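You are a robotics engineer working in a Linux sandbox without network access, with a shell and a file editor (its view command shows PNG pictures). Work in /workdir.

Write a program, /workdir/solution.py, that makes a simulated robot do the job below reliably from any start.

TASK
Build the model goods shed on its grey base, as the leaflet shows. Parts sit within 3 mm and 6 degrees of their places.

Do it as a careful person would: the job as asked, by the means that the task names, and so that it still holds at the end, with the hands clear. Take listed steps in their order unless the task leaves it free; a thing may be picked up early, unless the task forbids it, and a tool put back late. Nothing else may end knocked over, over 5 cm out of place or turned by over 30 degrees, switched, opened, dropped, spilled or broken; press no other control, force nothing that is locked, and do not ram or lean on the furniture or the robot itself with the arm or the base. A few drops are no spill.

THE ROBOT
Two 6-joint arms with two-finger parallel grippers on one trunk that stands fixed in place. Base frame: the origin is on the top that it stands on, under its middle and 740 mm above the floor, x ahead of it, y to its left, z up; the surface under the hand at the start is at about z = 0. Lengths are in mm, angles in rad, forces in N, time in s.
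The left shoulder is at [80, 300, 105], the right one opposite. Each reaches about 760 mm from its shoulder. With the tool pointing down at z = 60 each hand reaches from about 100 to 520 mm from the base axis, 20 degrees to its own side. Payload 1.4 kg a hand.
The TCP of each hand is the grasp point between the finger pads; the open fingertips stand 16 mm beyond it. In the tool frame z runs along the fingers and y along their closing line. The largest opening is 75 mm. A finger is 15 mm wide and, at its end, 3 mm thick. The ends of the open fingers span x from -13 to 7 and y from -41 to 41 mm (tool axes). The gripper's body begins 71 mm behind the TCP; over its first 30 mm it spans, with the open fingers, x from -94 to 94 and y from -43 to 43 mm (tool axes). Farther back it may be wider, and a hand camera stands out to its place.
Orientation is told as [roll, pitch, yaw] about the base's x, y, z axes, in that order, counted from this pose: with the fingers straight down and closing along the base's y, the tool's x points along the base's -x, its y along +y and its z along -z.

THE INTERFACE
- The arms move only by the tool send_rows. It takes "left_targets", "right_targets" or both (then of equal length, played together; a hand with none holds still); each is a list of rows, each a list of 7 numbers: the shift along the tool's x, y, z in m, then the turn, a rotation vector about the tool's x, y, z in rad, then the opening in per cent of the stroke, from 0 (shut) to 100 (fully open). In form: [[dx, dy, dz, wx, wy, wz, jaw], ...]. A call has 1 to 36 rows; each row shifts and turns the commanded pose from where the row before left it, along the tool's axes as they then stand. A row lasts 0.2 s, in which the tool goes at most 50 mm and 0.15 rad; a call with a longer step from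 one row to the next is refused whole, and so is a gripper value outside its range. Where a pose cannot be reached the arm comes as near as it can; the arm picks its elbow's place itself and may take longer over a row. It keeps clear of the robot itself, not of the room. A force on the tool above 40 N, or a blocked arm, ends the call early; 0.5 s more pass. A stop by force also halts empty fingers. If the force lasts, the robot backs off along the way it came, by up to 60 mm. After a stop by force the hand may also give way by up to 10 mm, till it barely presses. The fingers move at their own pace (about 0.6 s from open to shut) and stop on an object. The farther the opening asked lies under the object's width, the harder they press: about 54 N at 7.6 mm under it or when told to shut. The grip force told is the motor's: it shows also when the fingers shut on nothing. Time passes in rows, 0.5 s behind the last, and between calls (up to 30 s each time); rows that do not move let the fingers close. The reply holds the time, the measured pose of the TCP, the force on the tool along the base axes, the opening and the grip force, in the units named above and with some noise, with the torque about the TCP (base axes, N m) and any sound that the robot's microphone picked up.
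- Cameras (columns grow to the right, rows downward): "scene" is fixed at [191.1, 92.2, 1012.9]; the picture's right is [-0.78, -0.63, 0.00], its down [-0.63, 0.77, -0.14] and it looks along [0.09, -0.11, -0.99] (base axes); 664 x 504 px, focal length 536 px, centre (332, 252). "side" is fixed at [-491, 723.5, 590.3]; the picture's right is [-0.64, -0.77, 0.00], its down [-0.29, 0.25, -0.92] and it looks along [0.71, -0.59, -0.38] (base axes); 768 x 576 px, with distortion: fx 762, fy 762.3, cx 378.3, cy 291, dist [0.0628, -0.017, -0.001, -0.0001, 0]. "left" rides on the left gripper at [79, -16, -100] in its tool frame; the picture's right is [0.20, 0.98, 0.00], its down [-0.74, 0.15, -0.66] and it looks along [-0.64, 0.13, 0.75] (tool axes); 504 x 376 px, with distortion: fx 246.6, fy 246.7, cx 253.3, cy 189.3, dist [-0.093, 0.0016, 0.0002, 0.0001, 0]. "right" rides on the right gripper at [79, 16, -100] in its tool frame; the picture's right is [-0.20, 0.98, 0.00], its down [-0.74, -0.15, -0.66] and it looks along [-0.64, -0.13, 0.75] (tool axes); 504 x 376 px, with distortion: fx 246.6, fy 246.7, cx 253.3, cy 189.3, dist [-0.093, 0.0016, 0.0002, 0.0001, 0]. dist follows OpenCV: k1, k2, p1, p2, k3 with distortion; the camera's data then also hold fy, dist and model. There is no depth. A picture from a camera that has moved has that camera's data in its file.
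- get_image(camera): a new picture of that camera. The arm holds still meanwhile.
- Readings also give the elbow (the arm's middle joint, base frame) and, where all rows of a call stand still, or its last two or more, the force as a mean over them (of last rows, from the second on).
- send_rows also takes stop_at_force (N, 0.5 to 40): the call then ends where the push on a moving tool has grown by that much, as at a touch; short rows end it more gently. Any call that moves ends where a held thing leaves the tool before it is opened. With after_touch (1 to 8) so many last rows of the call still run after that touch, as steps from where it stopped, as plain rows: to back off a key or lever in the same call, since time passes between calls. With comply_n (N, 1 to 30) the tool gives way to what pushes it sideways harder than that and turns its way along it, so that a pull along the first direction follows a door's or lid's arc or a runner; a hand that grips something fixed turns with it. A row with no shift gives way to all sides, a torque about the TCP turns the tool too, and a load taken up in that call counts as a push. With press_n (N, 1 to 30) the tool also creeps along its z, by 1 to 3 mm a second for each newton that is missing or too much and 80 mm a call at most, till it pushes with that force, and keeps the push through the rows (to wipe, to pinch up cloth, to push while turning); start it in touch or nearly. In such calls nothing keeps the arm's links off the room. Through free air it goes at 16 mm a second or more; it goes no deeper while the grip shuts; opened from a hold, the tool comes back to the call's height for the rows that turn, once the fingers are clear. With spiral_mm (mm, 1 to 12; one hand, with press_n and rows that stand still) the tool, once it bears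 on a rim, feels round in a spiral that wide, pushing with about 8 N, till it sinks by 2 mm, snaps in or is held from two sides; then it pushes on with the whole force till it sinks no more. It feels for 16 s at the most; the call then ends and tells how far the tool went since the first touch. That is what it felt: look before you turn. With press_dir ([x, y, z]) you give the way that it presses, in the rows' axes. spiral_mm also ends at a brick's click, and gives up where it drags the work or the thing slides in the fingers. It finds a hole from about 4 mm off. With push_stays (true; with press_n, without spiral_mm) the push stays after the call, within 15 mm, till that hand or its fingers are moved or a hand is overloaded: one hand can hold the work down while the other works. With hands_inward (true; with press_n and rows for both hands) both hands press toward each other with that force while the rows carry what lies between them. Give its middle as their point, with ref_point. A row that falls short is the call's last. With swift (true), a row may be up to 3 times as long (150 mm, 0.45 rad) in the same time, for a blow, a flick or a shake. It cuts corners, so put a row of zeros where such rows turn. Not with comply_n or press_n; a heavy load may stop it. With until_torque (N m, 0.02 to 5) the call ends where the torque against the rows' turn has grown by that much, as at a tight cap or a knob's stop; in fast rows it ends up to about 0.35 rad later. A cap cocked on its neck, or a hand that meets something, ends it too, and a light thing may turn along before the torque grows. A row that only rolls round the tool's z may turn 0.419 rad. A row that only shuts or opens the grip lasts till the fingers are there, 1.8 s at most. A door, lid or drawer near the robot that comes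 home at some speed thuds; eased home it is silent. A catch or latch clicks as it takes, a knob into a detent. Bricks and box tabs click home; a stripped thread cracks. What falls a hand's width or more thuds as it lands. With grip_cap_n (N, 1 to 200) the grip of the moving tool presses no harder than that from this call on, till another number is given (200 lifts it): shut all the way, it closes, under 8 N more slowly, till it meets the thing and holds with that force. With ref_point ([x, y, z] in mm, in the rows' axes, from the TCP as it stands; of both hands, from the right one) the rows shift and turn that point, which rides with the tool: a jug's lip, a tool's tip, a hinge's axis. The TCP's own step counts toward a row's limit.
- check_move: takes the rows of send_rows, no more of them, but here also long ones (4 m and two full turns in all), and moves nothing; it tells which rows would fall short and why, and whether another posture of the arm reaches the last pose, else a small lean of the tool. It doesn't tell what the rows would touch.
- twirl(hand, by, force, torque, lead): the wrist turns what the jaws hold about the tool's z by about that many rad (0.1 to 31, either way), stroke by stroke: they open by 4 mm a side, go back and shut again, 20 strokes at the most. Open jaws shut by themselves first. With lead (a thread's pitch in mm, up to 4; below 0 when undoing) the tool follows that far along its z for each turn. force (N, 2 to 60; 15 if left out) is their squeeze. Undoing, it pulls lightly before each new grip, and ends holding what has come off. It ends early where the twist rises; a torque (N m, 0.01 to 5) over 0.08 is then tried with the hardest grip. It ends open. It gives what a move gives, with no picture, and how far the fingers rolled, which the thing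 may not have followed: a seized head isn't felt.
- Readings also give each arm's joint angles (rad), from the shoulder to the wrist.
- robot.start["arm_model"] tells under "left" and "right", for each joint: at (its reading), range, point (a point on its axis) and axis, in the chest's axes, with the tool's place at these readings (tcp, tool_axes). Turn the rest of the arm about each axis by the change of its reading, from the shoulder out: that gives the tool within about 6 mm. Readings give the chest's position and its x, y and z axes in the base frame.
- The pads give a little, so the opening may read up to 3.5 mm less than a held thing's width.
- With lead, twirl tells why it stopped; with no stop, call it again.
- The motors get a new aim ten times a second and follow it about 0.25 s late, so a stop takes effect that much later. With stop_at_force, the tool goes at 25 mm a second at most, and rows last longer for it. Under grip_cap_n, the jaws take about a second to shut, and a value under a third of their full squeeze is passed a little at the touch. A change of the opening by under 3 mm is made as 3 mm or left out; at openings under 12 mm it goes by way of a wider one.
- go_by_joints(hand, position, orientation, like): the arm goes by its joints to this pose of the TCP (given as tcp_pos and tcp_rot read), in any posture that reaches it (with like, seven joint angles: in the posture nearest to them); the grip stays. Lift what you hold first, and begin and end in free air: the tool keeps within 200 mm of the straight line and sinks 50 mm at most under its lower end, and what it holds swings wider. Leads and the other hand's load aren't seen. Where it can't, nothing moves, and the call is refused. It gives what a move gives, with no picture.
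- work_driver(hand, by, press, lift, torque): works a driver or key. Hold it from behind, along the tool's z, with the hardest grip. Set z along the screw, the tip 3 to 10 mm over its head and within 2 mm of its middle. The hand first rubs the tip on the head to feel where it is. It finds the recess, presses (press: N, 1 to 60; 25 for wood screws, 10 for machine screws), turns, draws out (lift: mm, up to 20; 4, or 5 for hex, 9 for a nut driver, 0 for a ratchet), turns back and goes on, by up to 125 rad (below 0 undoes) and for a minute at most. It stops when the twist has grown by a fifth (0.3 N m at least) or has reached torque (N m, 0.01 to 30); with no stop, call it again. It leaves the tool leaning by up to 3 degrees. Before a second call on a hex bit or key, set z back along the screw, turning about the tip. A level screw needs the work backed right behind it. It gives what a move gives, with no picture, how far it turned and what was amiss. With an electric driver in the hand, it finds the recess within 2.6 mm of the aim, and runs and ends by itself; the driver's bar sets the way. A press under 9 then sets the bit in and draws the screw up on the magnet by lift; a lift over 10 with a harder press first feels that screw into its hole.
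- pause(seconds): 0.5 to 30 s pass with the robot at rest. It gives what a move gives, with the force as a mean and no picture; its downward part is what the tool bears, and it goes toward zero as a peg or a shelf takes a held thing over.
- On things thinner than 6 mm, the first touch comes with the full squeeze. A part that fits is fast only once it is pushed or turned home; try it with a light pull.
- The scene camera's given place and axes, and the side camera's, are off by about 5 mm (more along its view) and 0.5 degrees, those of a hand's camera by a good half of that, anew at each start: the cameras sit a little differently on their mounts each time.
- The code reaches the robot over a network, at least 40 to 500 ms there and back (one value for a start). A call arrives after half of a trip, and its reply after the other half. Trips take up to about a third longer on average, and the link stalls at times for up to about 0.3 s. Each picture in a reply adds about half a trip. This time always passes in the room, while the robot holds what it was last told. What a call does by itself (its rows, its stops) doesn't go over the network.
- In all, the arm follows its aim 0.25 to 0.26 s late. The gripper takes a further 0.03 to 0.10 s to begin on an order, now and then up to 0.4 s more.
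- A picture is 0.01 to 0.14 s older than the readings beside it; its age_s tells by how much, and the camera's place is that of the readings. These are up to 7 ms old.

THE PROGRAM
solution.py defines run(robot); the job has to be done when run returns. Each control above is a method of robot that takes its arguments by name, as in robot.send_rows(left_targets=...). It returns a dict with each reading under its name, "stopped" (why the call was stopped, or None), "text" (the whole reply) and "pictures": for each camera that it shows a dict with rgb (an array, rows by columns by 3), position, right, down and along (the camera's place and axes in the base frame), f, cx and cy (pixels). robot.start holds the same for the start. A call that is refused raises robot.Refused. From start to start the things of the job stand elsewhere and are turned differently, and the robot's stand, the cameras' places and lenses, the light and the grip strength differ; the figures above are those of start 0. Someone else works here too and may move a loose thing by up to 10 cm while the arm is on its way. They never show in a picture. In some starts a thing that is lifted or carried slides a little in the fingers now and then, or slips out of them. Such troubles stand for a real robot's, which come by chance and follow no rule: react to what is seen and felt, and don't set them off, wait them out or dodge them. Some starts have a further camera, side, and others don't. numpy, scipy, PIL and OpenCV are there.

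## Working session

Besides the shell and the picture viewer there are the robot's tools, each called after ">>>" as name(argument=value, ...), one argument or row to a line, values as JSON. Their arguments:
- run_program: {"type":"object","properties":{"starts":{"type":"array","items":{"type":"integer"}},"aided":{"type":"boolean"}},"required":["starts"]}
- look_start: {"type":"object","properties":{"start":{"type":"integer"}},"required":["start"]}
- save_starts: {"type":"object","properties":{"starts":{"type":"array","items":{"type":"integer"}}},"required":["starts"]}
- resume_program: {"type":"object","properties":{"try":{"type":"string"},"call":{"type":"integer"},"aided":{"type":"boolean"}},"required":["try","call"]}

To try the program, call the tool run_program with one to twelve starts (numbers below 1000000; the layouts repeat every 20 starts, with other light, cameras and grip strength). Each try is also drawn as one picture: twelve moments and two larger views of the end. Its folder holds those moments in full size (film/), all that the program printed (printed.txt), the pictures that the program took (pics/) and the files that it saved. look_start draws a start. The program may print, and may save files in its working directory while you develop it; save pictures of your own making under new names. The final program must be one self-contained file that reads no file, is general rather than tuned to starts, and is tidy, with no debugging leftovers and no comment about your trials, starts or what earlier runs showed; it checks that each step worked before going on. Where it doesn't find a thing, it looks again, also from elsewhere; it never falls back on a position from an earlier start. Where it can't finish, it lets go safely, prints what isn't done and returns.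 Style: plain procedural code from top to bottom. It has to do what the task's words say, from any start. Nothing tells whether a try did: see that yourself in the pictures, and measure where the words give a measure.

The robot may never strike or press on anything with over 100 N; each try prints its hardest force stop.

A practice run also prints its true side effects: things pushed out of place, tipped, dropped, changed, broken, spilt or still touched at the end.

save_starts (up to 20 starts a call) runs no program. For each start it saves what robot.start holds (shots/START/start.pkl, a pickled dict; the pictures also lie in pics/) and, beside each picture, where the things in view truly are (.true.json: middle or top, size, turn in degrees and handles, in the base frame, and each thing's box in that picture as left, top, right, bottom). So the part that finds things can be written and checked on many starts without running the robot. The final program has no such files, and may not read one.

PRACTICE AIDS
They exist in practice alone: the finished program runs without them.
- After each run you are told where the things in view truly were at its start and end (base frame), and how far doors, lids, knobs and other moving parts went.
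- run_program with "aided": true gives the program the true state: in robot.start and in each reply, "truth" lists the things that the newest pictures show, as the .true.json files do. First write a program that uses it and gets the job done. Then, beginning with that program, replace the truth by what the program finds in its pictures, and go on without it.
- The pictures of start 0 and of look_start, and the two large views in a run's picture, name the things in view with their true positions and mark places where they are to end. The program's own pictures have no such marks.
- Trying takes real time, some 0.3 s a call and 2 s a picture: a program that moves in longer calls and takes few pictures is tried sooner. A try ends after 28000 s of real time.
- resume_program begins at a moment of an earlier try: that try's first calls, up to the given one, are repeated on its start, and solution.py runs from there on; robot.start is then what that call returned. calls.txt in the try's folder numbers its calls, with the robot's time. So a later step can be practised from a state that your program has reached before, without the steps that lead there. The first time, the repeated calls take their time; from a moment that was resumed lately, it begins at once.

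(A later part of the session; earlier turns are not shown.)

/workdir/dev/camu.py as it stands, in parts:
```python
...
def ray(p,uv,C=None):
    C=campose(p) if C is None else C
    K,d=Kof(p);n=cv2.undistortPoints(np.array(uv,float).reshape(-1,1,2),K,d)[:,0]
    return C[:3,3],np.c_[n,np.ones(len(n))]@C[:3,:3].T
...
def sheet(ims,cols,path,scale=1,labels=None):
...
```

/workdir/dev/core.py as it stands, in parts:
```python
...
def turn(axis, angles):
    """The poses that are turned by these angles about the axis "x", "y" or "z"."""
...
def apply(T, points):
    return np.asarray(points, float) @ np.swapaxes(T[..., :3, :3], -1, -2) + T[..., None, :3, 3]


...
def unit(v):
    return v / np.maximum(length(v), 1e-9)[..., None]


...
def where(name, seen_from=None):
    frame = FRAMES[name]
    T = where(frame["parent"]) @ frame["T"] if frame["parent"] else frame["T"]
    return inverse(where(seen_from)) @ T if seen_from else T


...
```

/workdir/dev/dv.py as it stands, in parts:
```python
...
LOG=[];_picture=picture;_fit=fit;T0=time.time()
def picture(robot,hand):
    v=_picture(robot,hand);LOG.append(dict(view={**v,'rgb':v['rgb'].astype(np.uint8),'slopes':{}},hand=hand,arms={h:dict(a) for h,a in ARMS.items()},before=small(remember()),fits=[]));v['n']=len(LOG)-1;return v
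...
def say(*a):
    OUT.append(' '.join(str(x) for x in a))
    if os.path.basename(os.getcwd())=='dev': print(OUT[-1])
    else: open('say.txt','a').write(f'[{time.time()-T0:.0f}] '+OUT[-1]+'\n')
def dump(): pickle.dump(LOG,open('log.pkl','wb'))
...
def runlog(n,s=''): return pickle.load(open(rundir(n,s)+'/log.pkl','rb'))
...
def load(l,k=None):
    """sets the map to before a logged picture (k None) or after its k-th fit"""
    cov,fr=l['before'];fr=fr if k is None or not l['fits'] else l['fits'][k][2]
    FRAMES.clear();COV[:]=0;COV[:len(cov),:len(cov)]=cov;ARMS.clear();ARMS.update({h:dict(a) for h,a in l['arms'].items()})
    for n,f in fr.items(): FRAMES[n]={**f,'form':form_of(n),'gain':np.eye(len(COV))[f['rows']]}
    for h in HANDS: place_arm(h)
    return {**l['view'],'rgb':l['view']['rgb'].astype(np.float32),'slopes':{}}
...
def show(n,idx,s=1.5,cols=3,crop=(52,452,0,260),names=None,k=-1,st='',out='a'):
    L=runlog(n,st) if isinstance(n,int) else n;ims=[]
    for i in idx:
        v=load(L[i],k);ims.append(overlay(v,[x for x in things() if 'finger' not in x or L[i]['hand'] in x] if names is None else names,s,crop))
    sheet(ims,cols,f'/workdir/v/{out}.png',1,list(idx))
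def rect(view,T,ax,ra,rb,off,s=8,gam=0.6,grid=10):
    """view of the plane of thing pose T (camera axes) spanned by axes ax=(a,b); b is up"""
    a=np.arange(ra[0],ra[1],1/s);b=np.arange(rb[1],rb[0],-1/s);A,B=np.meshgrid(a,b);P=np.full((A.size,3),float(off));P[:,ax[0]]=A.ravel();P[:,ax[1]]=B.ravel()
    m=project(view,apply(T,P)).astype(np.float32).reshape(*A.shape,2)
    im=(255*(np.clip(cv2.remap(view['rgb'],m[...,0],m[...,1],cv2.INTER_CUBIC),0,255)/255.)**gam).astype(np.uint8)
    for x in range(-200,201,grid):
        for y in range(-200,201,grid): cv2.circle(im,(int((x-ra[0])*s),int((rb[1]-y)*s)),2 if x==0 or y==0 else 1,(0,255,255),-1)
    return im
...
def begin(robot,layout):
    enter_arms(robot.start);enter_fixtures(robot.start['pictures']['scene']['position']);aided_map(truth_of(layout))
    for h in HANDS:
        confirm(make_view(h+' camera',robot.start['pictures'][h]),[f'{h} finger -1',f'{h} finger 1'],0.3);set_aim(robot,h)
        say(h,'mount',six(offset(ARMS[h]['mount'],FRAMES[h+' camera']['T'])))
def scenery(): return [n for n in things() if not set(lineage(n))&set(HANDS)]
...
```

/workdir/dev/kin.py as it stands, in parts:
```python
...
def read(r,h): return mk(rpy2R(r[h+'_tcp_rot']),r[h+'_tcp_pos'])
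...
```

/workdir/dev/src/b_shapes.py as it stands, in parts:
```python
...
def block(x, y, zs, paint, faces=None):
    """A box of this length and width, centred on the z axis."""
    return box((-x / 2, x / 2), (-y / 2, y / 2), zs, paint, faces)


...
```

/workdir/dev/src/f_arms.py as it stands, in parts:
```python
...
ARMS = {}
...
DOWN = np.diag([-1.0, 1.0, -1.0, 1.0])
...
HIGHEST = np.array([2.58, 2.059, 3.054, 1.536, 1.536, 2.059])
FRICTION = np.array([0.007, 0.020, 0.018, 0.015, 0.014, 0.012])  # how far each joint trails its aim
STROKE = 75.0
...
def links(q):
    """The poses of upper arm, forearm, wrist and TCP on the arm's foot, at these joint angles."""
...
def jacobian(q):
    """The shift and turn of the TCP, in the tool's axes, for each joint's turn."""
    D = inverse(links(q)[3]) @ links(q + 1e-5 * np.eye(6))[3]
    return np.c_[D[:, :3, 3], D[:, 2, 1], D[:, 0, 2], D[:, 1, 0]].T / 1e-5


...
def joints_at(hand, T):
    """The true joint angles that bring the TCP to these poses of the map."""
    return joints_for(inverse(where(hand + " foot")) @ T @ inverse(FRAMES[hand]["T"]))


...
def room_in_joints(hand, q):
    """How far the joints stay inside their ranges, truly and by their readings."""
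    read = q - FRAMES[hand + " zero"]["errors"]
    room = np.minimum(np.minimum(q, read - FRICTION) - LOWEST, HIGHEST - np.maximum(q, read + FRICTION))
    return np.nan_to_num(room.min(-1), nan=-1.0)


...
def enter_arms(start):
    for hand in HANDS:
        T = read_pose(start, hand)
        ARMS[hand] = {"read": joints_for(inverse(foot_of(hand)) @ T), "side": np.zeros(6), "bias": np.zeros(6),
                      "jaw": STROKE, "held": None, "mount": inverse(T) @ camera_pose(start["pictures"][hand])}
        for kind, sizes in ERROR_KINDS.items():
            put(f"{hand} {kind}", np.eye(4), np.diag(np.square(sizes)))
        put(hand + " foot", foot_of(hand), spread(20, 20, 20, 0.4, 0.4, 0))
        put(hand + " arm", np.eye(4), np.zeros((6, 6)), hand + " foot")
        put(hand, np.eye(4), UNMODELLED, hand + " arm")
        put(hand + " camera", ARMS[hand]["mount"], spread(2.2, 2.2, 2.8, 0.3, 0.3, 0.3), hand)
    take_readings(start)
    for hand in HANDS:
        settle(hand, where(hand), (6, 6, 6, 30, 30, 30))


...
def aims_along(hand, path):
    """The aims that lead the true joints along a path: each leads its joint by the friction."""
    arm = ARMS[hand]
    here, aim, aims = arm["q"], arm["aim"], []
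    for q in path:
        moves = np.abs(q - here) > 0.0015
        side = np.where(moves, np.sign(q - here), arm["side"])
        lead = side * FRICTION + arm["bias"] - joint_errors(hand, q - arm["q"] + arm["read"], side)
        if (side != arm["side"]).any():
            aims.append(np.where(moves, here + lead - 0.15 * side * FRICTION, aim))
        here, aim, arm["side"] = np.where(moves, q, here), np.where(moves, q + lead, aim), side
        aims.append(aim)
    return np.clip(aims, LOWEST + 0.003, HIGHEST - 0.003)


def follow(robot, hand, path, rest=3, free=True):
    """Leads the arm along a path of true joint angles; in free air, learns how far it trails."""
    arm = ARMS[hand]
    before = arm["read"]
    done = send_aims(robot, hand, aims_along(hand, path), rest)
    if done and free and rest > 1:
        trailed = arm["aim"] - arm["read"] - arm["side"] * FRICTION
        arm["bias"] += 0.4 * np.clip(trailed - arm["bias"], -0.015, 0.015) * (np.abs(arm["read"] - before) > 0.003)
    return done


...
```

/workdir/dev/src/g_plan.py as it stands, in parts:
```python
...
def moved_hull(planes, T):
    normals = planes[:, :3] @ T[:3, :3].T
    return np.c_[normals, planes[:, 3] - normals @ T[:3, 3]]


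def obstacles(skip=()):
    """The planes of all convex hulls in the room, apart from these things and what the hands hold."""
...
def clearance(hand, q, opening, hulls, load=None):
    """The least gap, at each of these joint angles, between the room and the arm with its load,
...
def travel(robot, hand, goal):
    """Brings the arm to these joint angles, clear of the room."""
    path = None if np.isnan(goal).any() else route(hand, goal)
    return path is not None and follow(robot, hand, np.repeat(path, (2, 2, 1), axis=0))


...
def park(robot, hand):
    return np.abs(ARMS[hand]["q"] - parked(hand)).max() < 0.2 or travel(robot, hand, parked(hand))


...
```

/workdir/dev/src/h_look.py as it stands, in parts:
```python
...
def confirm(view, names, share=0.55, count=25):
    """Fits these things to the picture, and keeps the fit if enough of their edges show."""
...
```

View /workdir/v/a.png

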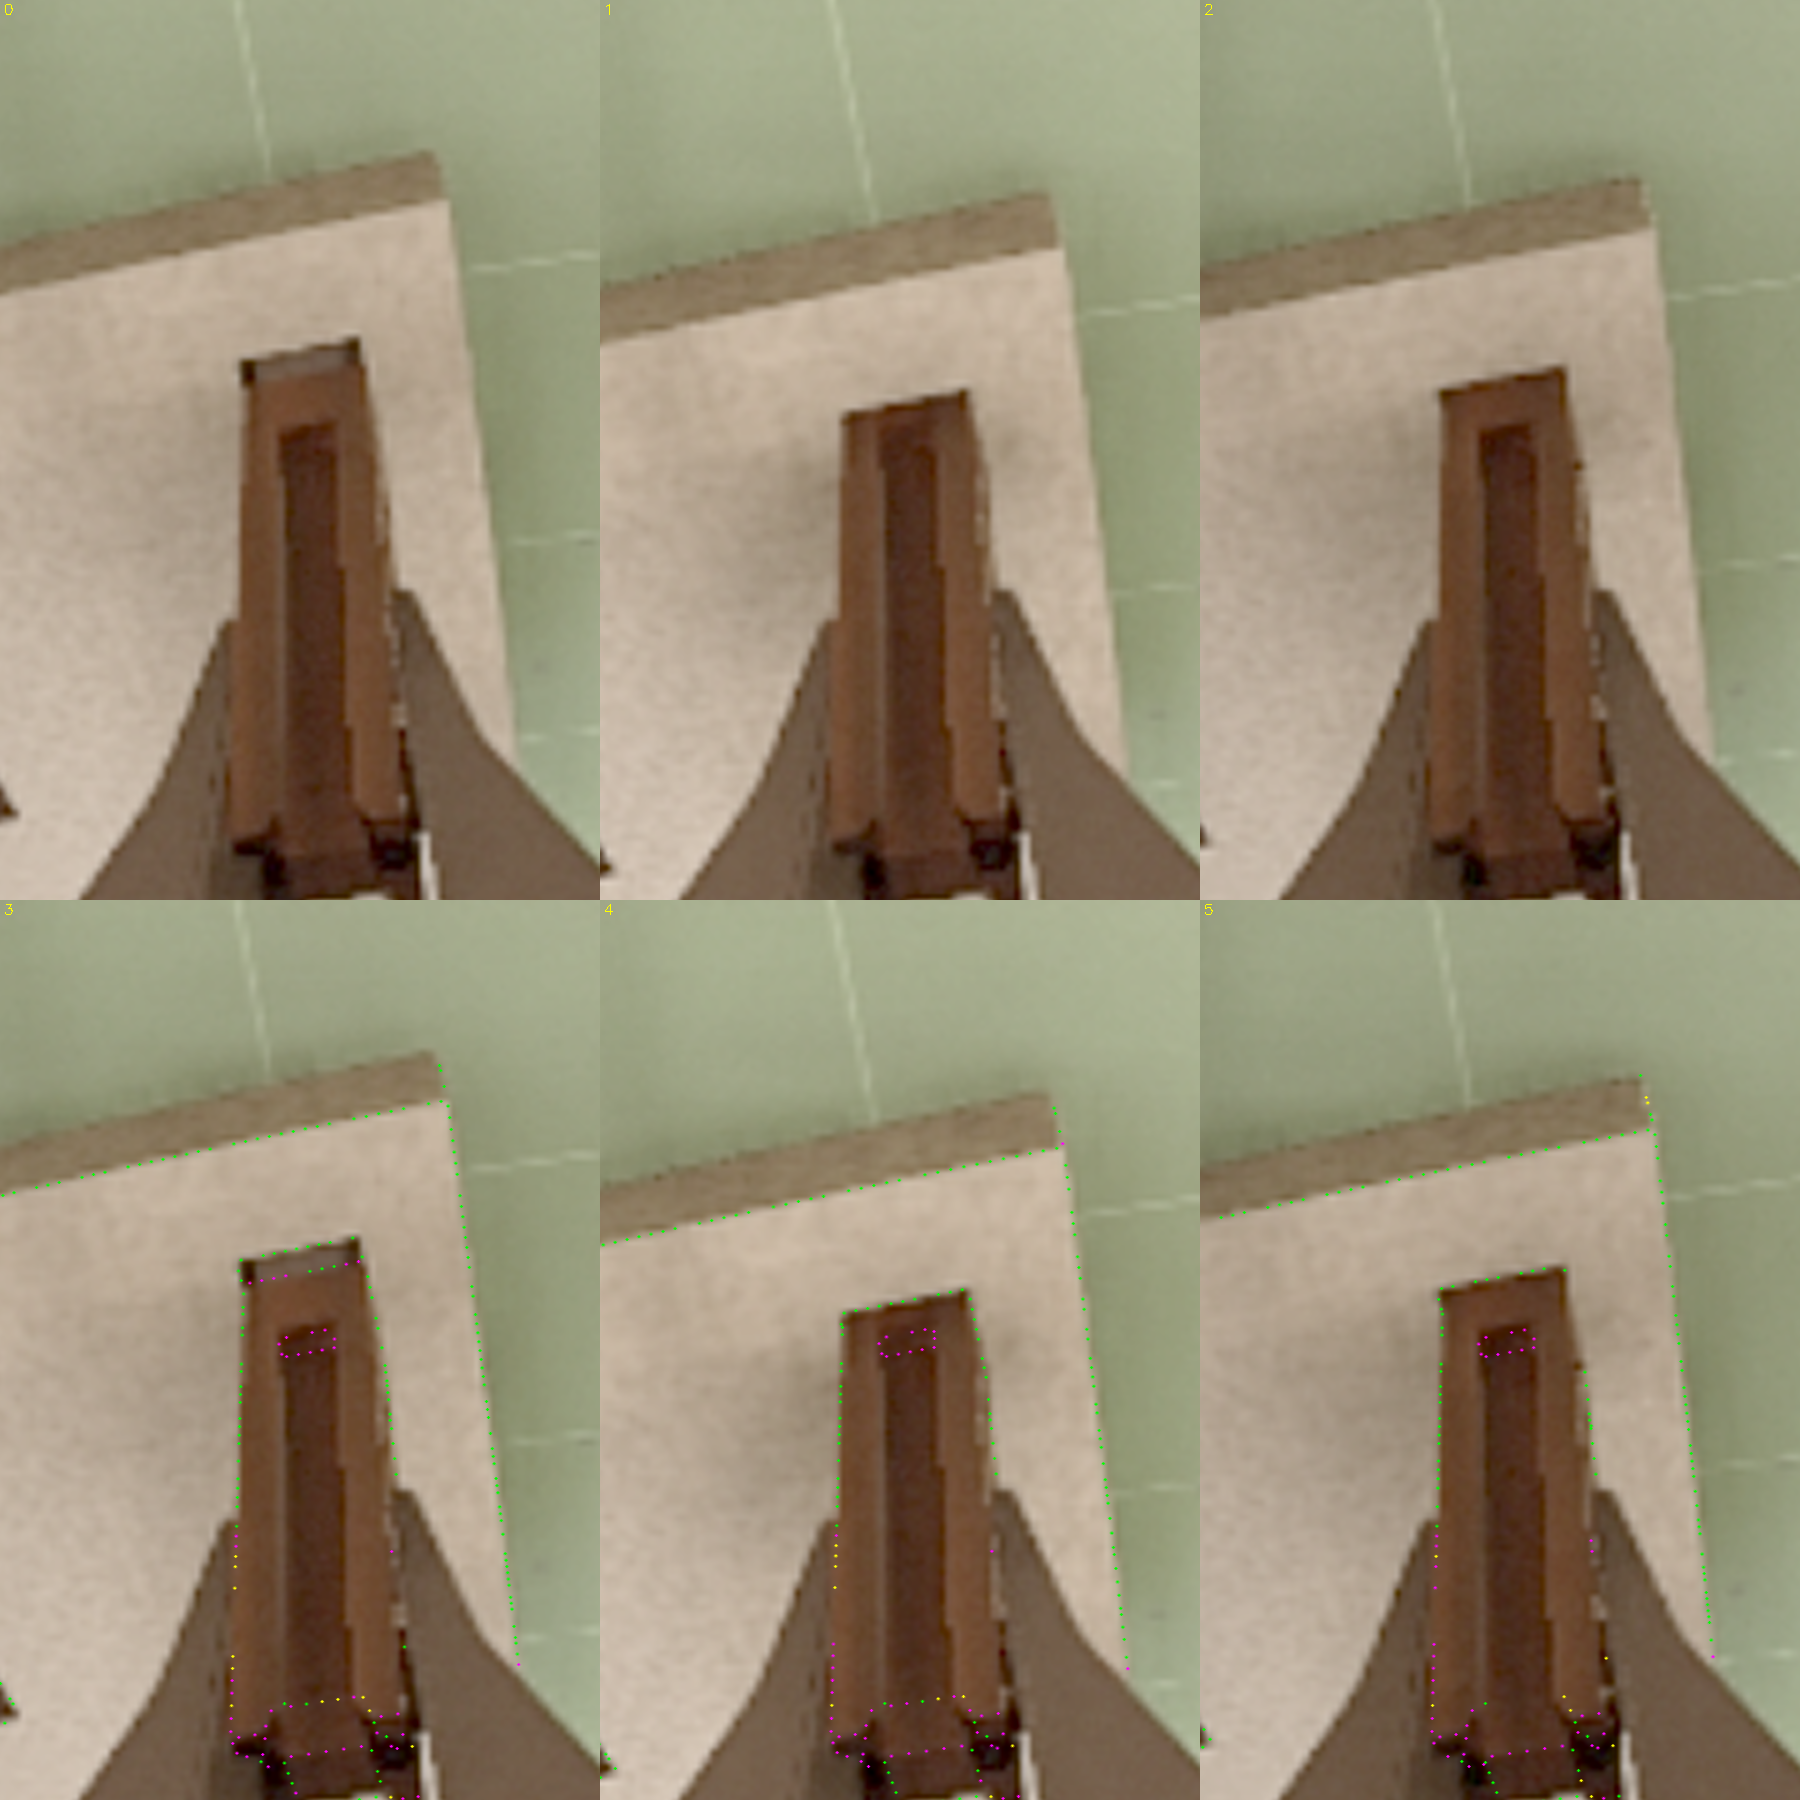

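```bash
cd /workdir/dev; python - <<'E'
from dv import *
L=runlog(8);p=None
for i,l in enumerate(L):
    a=l['arms']['right'];d=a['read']-(p if p is not None else 0);p=a['read']
    print(i,(d*1000).round().astype(int),a['side'].astype(int),((a['aim']-a['read'])*1000).round().astype(int),((a['aim']-a['read']-a['side']*FRICTION)*1000).round().astype(int),(a['bias']*1000).round().astype(int))
print(a['q']);print(links(a['q'])[3][:3,:3]@jacobian(a['q'])[:3])
E
```

```text
0 [ 762  -30 1904 1145  126  804] [ 1 -1  1 -1  1  1] [ -2 -15   9  -9  15  18] [-9  5 -9  6  1  6] [ 0  0 -3  1 -2  0]
1 [ -7   1  -6  -3   6 -26] [-1 -1 -1 -1  1 -1] [ -6 -16 -22  -6  10  -4] [ 1  4 -4  9 -4  8] [ 0  0 -3  1 -2  0]
2 [  -2   37  157 -189  -10    8] [-1  1  1 -1 -1  1] [ -7  11  10  -4 -11  11] [ 0 -9 -8 11  3 -1] [ 0  0 -3  1 -2  0]
3 [  -2  -39 -150  182   -4    0] [-1 -1 -1  1 -1  1] [ -5 -11 -26  20  -7  11] [ 2  9 -8  5  7 -1] [ 0  0 -3  1 -2  0]
4 [  325   526  -599   114  -264 -1833] [ 1  1 -1  1 -1 -1] [  4  17 -24  15 -12  -7] [-3 -3 -6  0  2  5] [ 0  0 -3  1 -2  0]
5 [0 0 0 0 0 0] [ 1  1 -1  1 -1 -1] [  4  18 -24  15 -12  -7] [-3 -2 -6  0  2  5] [ 0  0 -3  1 -2  0]
6 [-11  11   4 -13   6   8] [-1  1  1 -1  1  1] [ -6  19  10 -10  12  11] [ 1 -1 -8  5 -2 -1] [ 0  0 -3  1 -2  0]
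7 [  0   8  21 -26   2  -4] [-1  1  1 -1  1 -1] [ -6  16  18 -16   9 -11] [ 1 -4  0 -1 -5  1] [ 0  0 -3  1 -2  0]
8 [  0   0  51 -51  -1  -4] [-1  1  1 -1  1 -1] [-5 16  9 -8 10 -9] [ 2 -4 -9  7 -4  3] [ 0  0 -3  1 -2  0]
9 [  7   1 -81  89   0   8] [ 1 -1 -1  1  1  1] [  8 -25 -19  11  10   8] [ 1 -5 -1 -4 -4 -4] [ 0  0 -3  1 -2  0]
10 [  1   0  21 -33   1  -8] [ 1 -1  1 -1  1 -1] [  7 -24  24 -19   8 -10] [ 0 -4  6 -4 -6  2] [ 0  0 -3  1 -2  0]
11 [  0 -16  53 -48  -1  14] [ 1 -1  1 -1  1  1] [  7  -8  18 -19   9   1] [  0  12   0  -4  -5 -11] [ 0  0 -3  1 -2  0]
12 [  1  14 -78  79   0 -11] [ 1  1 -1  1  1 -1] [  6  16 -13   9   9 -11] [-1 -4  5 -6 -5  1] [ 0  0 -3  1 -2  0]
13 [ -6  -3  52 -51   0  -1] [-1 -1  1 -1  1 -1] [ -7 -21  10  -9   9 -11] [ 0 -1 -8  6 -5  1] [ 0  0 -3  1 -2  0]
14 [ -6   4  25 -29   4  -1] [-1  1  1 -1  1 -1] [ -3  20  14 -15   9 -10] [ 4  0 -4  0 -5  2] [ 0  0 -3  1 -2  0]
15 [ 11  -8 -59  74  -1   6] [ 1 -1 -1  1  1  1] [  5 -15 -34  17  10   9] [ -2   5 -16   2  -4  -3] [ 0  0 -3  1 -2  0]
16 [ -8  10  18 -35   0  -7] [-1  1  1 -1  1 -1] [ -7  18  10 -10  10 -10] [ 0 -2 -8  5 -4  2] [ 0  0 -3  1 -2  0]
17 [ -3  -2  47 -46   2   5] [-1 -1  1 -1  1  1] [ -4 -21   9  -8   8  10] [ 3 -1 -9  7 -6 -2] [ 0  0 -3  1 -2  0]
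18 [  8   0 -85  88 -10  -3] [ 1 -1 -1  1 -1 -1] [  8 -23 -19  13 -10 -12] [ 1 -3 -1 -2  4  0] [ 0  0 -3  1 -2  0]
19 [  1  -1  33 -37   6   0] [ 1 -1  1 -1  1 -1] [  6 -21  19 -15  15 -13] [-1 -1  1  0  1 -1] [ 0  0 -3  1 -2  0]
20 [  0   0  49 -49   0  -3] [ 1 -1  1 -1  1 -1] [  6 -21  17 -13  15 -11] [-1 -1 -1  2  1  1] [ 0  0 -3  1 -2  0]
21 [ -1  -1 -82  86   7   0] [ 1 -1 -1  1  1 -1] [  7 -22 -14   9   9 -11] [ 0 -2  4 -6 -5  1] [ 0  0 -3  1 -2  0]
22 [  1  -1  48 -46 -13  -1] [ 1 -1  1 -1 -1 -1] [  6 -23  12 -12 -10  -9] [-1 -3 -6  3  4  3] [ 0  0 -3  1 -2  0]
23 [  0 -13  32 -35   5  10] [ 1 -1  1 -1  1  1] [  6 -11  17 -18  15   5] [-1  9 -1 -3  1 -7] [ 0  0 -3  1 -2  0]
24 [  0  11 -76  78   5  -9] [ 1  1 -1  1  1 -1] [  6  17 -16  10  11 -11] [-1 -3  2 -5 -3  1] [ 0  0 -3  1 -2  0]
25 [  1  -2  37 -37 -12  -3] [ 1 -1  1 -1 -1 -1] [  5 -20  21 -21  -9  -8] [-2  0  3 -6  5  4] [ 0  0 -3  1 -2  0]
26 [  1   2  25 -30   7  12] [ 1  1  1 -1  1  1] [  4  21  35 -33  14   7] [ -3   1  17 -18   0  -5] [ 0  0 -3  1 -2  0]
27 [ -1  -2 -60  66   4  -7] [ 1 -1 -1  1  1 -1] [  5 -19 -12   6  10 -10] [-2  1  6 -9 -4  2] [ 0  0 -3  1 -2  0]
28 [  1  -1  32 -37 -12  -3] [ 1 -1  1 -1 -1 -1] [  4 -19  25 -22 -11  -8] [-3  1  7 -7  3  4] [ 0  0 -3  1 -2  0]
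29 [  1   3  55 -56   4   0] [ 1  1  1 -1  1 -1] [  4  20  14 -11  16  -8] [-3  0 -4  4  2  4] [ 0  0 -3  1 -2  0]
[ 1.07  0.52  1.38  1.16 -0.14 -1.03]
[[-356.81  -17.81 -127.95 -117.58 -149.54    1.71]
 [ 179.24  -32.56 -233.87 -214.91   80.51  -43.97]
 [   0.   -379.06 -248.53    2.78   13.96    0.1 ]]
```

```bash
cd /workdir/dev
python - <<'E'
s=open('src/f_arms.py').read()
s=s.replace('''"side": np.zeros(6), "bias": np.zeros(6),
                      "jaw": STROKE,''','''"side": np.zeros(6), "bias": np.zeros(6), "band": FRICTION,
                      "jaw": STROKE,''')
s=s.replace('lead = side * FRICTION + arm["bias"]','lead = side * arm["band"] + arm["bias"]').replace('0.15 * side * FRICTION','0.15 * side * arm["band"]')
s=s.replace('''        trailed = arm["aim"] - arm["read"] - arm["side"] * FRICTION
        arm["bias"] += 0.4 * np.clip(trailed - arm["bias"], -0.015, 0.015) * (np.abs(arm["read"] - before) > 0.003)
''','''        trailed = arm["aim"] - arm["read"] - arm["side"] * arm["band"] - arm["bias"]
        trailed = np.clip(trailed, -0.008, 0.008) * (np.abs(arm["read"] - before) > 0.003)
        arm["bias"] = arm["bias"] + 0.2 * trailed
        arm["band"] = np.clip(arm["band"] + 0.12 * trailed * arm["side"], 0.4 * FRICTION, 2 * FRICTION)
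''')
s=s.replace('[0.007, 0.020, 0.018, 0.015, 0.014, 0.012]','[0.006, 0.019, 0.017, 0.014, 0.012, 0.011]')
open('src/f_arms.py','w').write(s)
E
cat >> dv.py <<'E'
def view_from(robot,P,az,tilt,dist=115,row=90,hands=('left','right')):
    best=None;hulls=obstacles()
    for h in hands:
        n=400;a=az*DEG+RANDOM.normal(size=n)*0.2;t=tilt*DEG+RANDOM.normal(size=n)*0.15;d=dist*(1+0.6*RANDOM.random(n)**2);r=row+RANDOM.normal(size=n)*20
        T=turn('z',a)@turn('y',-t)@DOWN;ray=unit(np.c_[RANDOM.normal(size=n)*0.15,(r-189)/246.6,np.ones(n)])*d[:,None]
        T[:,:3,3]=P-apply(T@FRAMES[h+' camera']['T'],ray[:,None])[:,0];q=joints_at(h,T);ok=room_in_joints(h,q)>0.03
        if not ok.any(): continue
        c=np.where(clearance(h,q[ok],75,hulls)>12,np.abs(a-az*DEG)[ok]+np.abs(t-tilt*DEG)[ok]+2*(d[ok]/dist-1),99);k=c.argmin()
        if c[k]<99 and (best is None or c[k]<best[0]): best=c[k],h,q[ok][k]
    if best is None: say('no view',P,az,tilt);return
    h=best[1];park(robot,'left' if h=='right' else 'right');ARMS[h]['jaw']=75
    if not travel(robot,h,best[2]): say('no travel');return
    v=picture(robot,h);confirm(v,scenery(),0.4);return v
E
cat > ../solution.py <<'E'
import sys; sys.path.insert(0,'/workdir/dev')
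from dv import *
def run(robot):
  try:
    begin(robot,16)
    FIXTURES['small']=[moved_hull(block(44,44,(0,h),'lead')['planes'],at(x,y)) for x,y,h in((462,-35,30),(297,160,22),(150,-25,48),(105,-98,34))]
    for tag,P,hands,azs,tilts in (('door',(211,227,35),('left',),(0,180,-40),(10,35)),('window',(257,227,40),('left',),(0,180),(15,)),('gable',(350,317,60),('left',),(0,180,90,-90),(5,30)),
        ('beam',(431,150,8),('left',),(0,90,-90,180),(5,35)),('pot',(297,160,10),('left',),(0,90,-90,180),(0,35)),('chimney',(150,-25,20),('left',),(-90,-135,180,-45),(0,35)),
        ('chimney',(150,-25,20),('right',),(90,135,45,0),(0,35)),('barrel',(105,-98,15),('right',),(90,135,180),(0,35)),('vent',(462,-35,12),('right',),(0,45,90),(0,30)),('dimple',(408,-12,18),('right',),(0,90),(0,)),
        ('roof',(408,-122,45),('right',),(0,90,-90),(0,35)),('roof',(386,-218,45),('right',),(0,90,-90),(0,35))):
        for az in azs:
            for t in tilts:
                if view_from(robot,np.array(P,float),az,t,hands=hands): LOG[-1]['tag']=tag
  finally: dump()
E
```

```text
(no output)
```

>>> run_program(
  starts=[96],
)

```text
start 96: the program ran to its end; ended at 395 s after 129 calls; force stops 0; side effects: none; picture: runs/009_start96/film.png
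truly, at the start (base frame, mm): goods shed base middle [321.0, 19.0, 10.0], turned 3.0 degrees; grooved timber post middle [210.0, -127.0, 41.0], turned -90.0 degrees; grooved timber post middle [210.0, -175.0, 41.0], turned -90.0 degrees; grooved timber post middle [210.0, -223.0, 41.0], turned -90.0 degrees; grooved timber post middle [260.0, -127.0, 41.0], turned -90.0 degrees; grooved timber post middle [260.0, -175.0, 41.0], turned -90.0 degrees; grooved timber post middle [260.0, -223.0, 41.0], turned -90.0 degrees; door panel middle [211.0, 227.0, 35.0], turned -90.0 degrees; window panel middle [257.0, 227.0, 35.0], turned -90.0 degrees; window panel middle [303.0, 227.0, 35.0], turned -90.0 degrees; plain brick panel middle [349.0, 227.0, 35.0], turned -90.0 degrees; plastered partition middle [211.0, 317.0, 50.0], turned -90.0 degrees; brick gable middle [280.0, 317.0, 50.0], turned -90.0 degrees; brick gable middle [350.0, 317.0, 50.0], turned -90.0 degrees; ridge beam middle [431.0, 215.0, 8.0], turned -90.0 degrees; slate roof middle [397.0, -170.0, 26.0], turned -103.0 degrees
truly, at the end (base frame, mm): goods shed base middle [321.0, 19.0, 10.0], turned 3.0 degrees; grooved timber post middle [210.0, -127.0, 41.0], turned -90.0 degrees; grooved timber post middle [210.0, -175.0, 41.0], turned -90.0 degrees; grooved timber post middle [210.0, -223.0, 41.0], turned -90.0 degrees; grooved timber post middle [260.0, -127.0, 41.0], turned -90.0 degrees; grooved timber post middle [260.0, -175.0, 41.0], turned -90.0 degrees; grooved timber post middle [260.0, -223.0, 41.0], turned -90.0 degrees; door panel middle [211.0, 227.0, 35.0], turned -90.0 degrees; window panel middle [257.0, 227.0, 35.0], turned -90.0 degrees; window panel middle [303.0, 227.0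, 35.0], turned -90.0 degrees; plain brick panel middle [349.0, 227.0, 35.0], turned -90.0 degrees; plastered partition middle [211.0, 317.0, 50.0], turned -90.0 degrees; brick gable middle [280.0, 317.0, 50.0], turned -90.0 degrees; brick gable middle [350.0, 317.0, 50.0], turned -90.0 degrees; ridge beam middle [431.0, 215.0, 8.0], turned -90.0 degrees; slate roof middle [397.0, -170.0, 26.0], turned -103.0 degrees
```

```bash
cd /workdir/dev; grep -v fit ../runs/009*/say.txt; python - <<'E'
from dv import *
L=runlog(9);print([(i,l['tag'],round(sum(c*s for c,s in l['fits'][0][1].values())/sum(c for c,s in l['fits'][0][1].values()),2)) for i,l in enumerate(L)])
show(9,range(0,30),0.95,6,(90,420,0,230),[])
E
```

```text
[1] left mount [ 0.93 -0.15 -0.49  0.14  0.16  0.29]
[1] right mount [-1.28  2.17  0.64  0.19  0.04  0.06]
[10] no travel
[10] no view [211. 227.  35.] 180 35
[21] no view [257. 227.  40.] 180 15
[26] no view [350. 317.  60.] 180 5
[26] no view [350. 317.  60.] 180 30
[65] no view [431. 150.   8.] 180 5
[65] no view [431. 150.   8.] 180 35
[90] no view [297. 160.  10.] 180 35
[108] no view [150. -25.  20.] 180 0
[166] no travel
[166] no view [105. -98.  15.] 135 0
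[166] no travel
[167] no travel
[167] no travel
[(0, 'door', np.float64(0.72)), (1, 'door', np.float64(0.7)), (2, 'door', np.float64(0.82)), (3, 'door', np.float64(0.8)), (4, 'window', np.float64(0.69)), (5, 'gable', np.float64(0.9)), (6, 'gable', np.float64(0.63)), (7, 'gable', np.float64(0.86)), (8, 'gable', np.float64(0.73)), (9, 'gable', np.float64(0.71)), (10, 'gable', np.float64(0.84)), (11, 'beam', np.float64(0.88)), (12, 'beam', np.float64(0.75)), (13, 'beam', np.float64(0.84)), (14, 'beam', np.float64(0.79)), (15, 'beam', np.float64(0.79)), (16, 'beam', np.float64(0.74)), (17, 'pot', np.float64(0.81)), (18, 'pot', np.float64(0.79)), (19, 'pot', np.float64(0.89)), (20, 'pot', np.float64(0.73)), (21, 'pot', np.float64(0.75)), (22, 'pot', np.float64(0.79)), (23, 'pot', np.float64(0.83)), (24, 'chimney', np.float64(0.91)), (25, 'chimney', np.float64(0.82)), (26, 'chimney', np.float64(0.87)), (27, 'chimney', np.float64(0.89)), (28, 'chimney', np.float64(0.86)), (29, 'chimney', np.float64(0.94)), (30, 'chimney', np.float64(0.85)), (31, 'chimney', np.float64(0.93)), (32, 'chimney', np.float64(0.85)), (33, 'chimney', np.float64(0.77)), (34, 'chimney', np.float64(0.72)), (35, 'chimney', np.float64(0.81)), (36, 'chimney', np.float64(0.82)), (37, 'chimney', np.float64(0.78)), (38, 'chimney', np.float64(0.89)), (39, 'barrel', np.float64(0.9)), (40, 'vent', np.float64(0.56)), (41, 'vent', np.float64(0.38)), (42, 'vent', np.float64(0.86)), (43, 'vent', np.float64(0.77)), (44, 'vent', np.float64(0.97)), (45, 'vent', np.float64(0.9)), (46, 'dimple', np.float64(0.61)), (47, 'dimple', np.float64(0.92)), (48, 'roof', np.float64(0.5)), (49, 'roof', np.float64(0.48)), (50, 'roof', np.float64(0.73)), (51, 'roof', np.float64(0.76)), (52, 'roof', np.float64(0.64)), (53, 'roof', np.float64(0.61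)), (54, 'roof', np.float64(0.55)), (55, 'roof', np.float64(0.31)), (56, 'roof', np.float64(0.63)), (57, 'roof', np.float64(0.68)), (58, 'roof', np.float64(0.66)), (59, 'roof', np.float64(0.61))]
```

View /workdir/v/a.png

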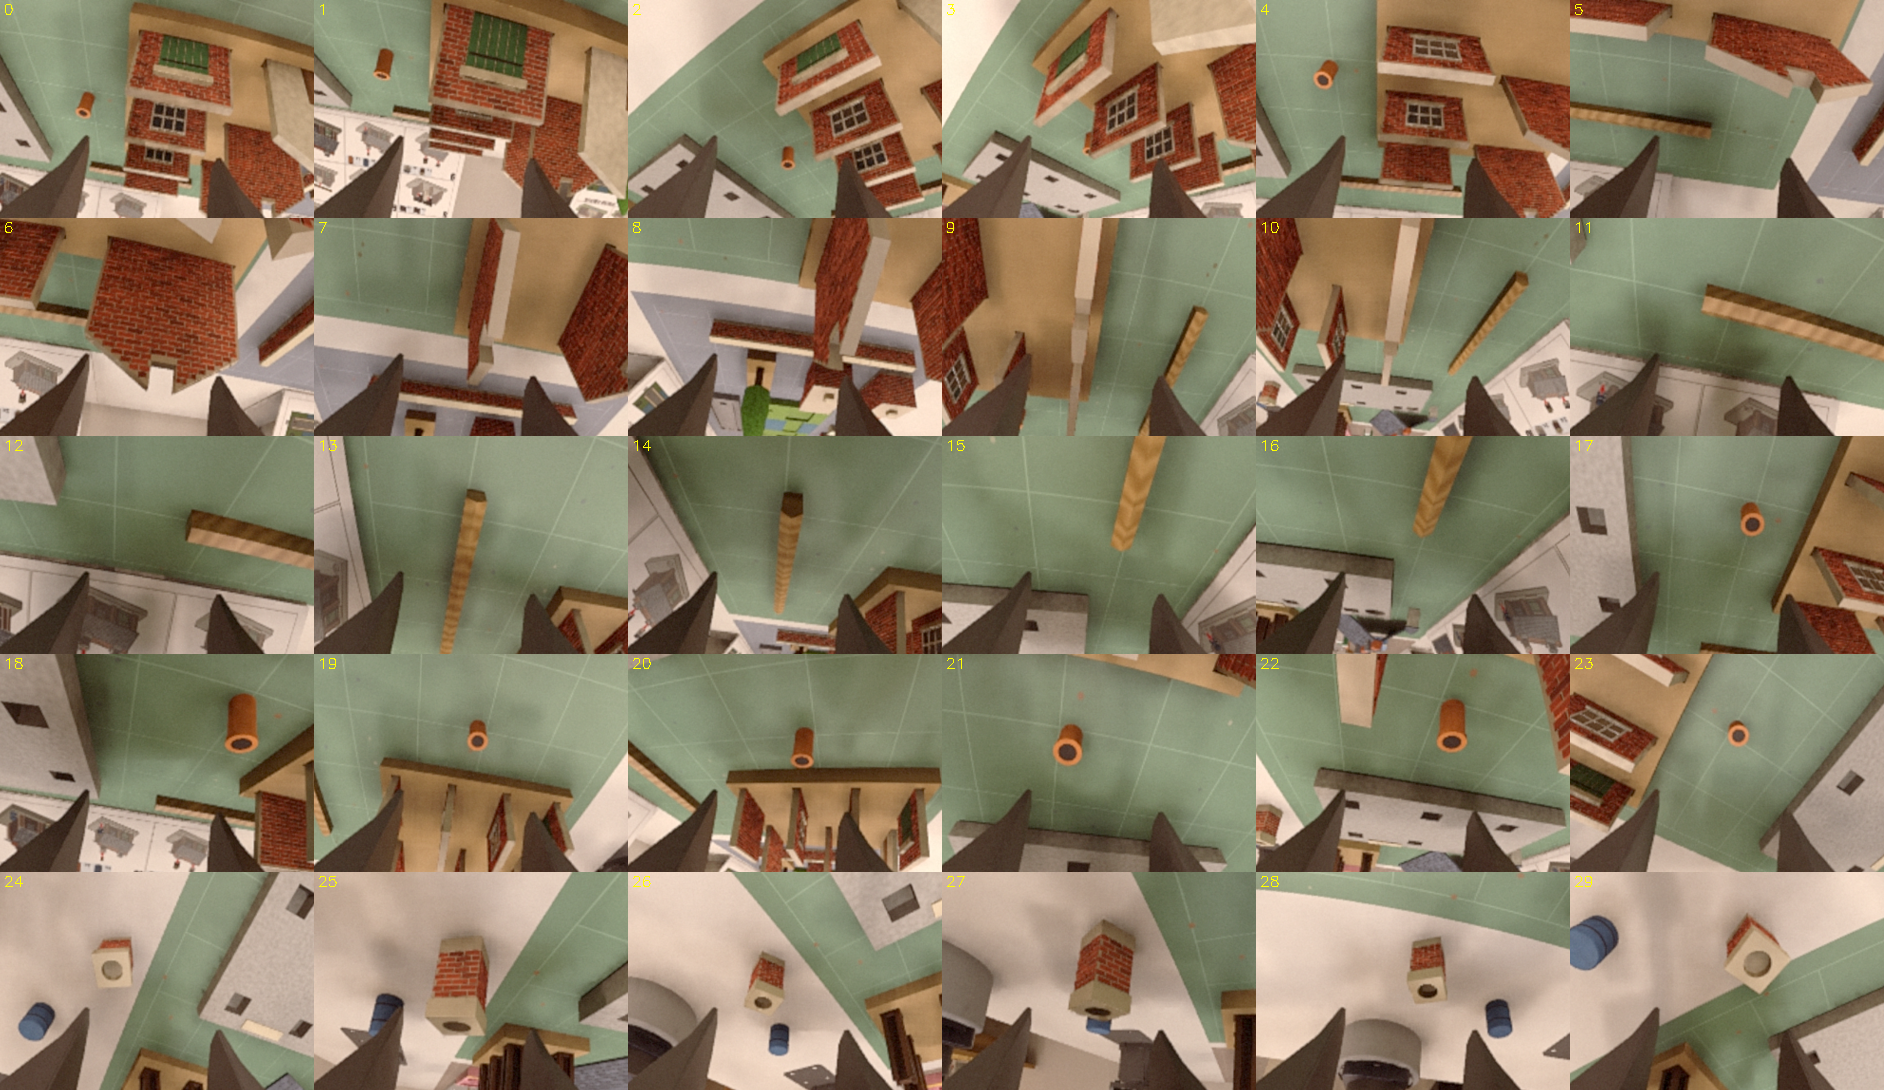

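```bash
cd /workdir/dev; python - <<'E'
from dv import *
L=runlog(9);ims=[]
for i,n in ((1,'door'),(0,'door'),(4,'window 1'),(3,'window 1'),(6,'gable 2'),(5,'gable 2')):
    v=load(L[i],-1);ims.append(rect(v,where(n,v['camera']),(0,2),(-42,42),(0,100),-3,7))
sheet(ims,3,'../v/b.png')
show(9,range(30,60),0.95,6,(90,420,0,230),[])
E
```

```text
(no output)
```

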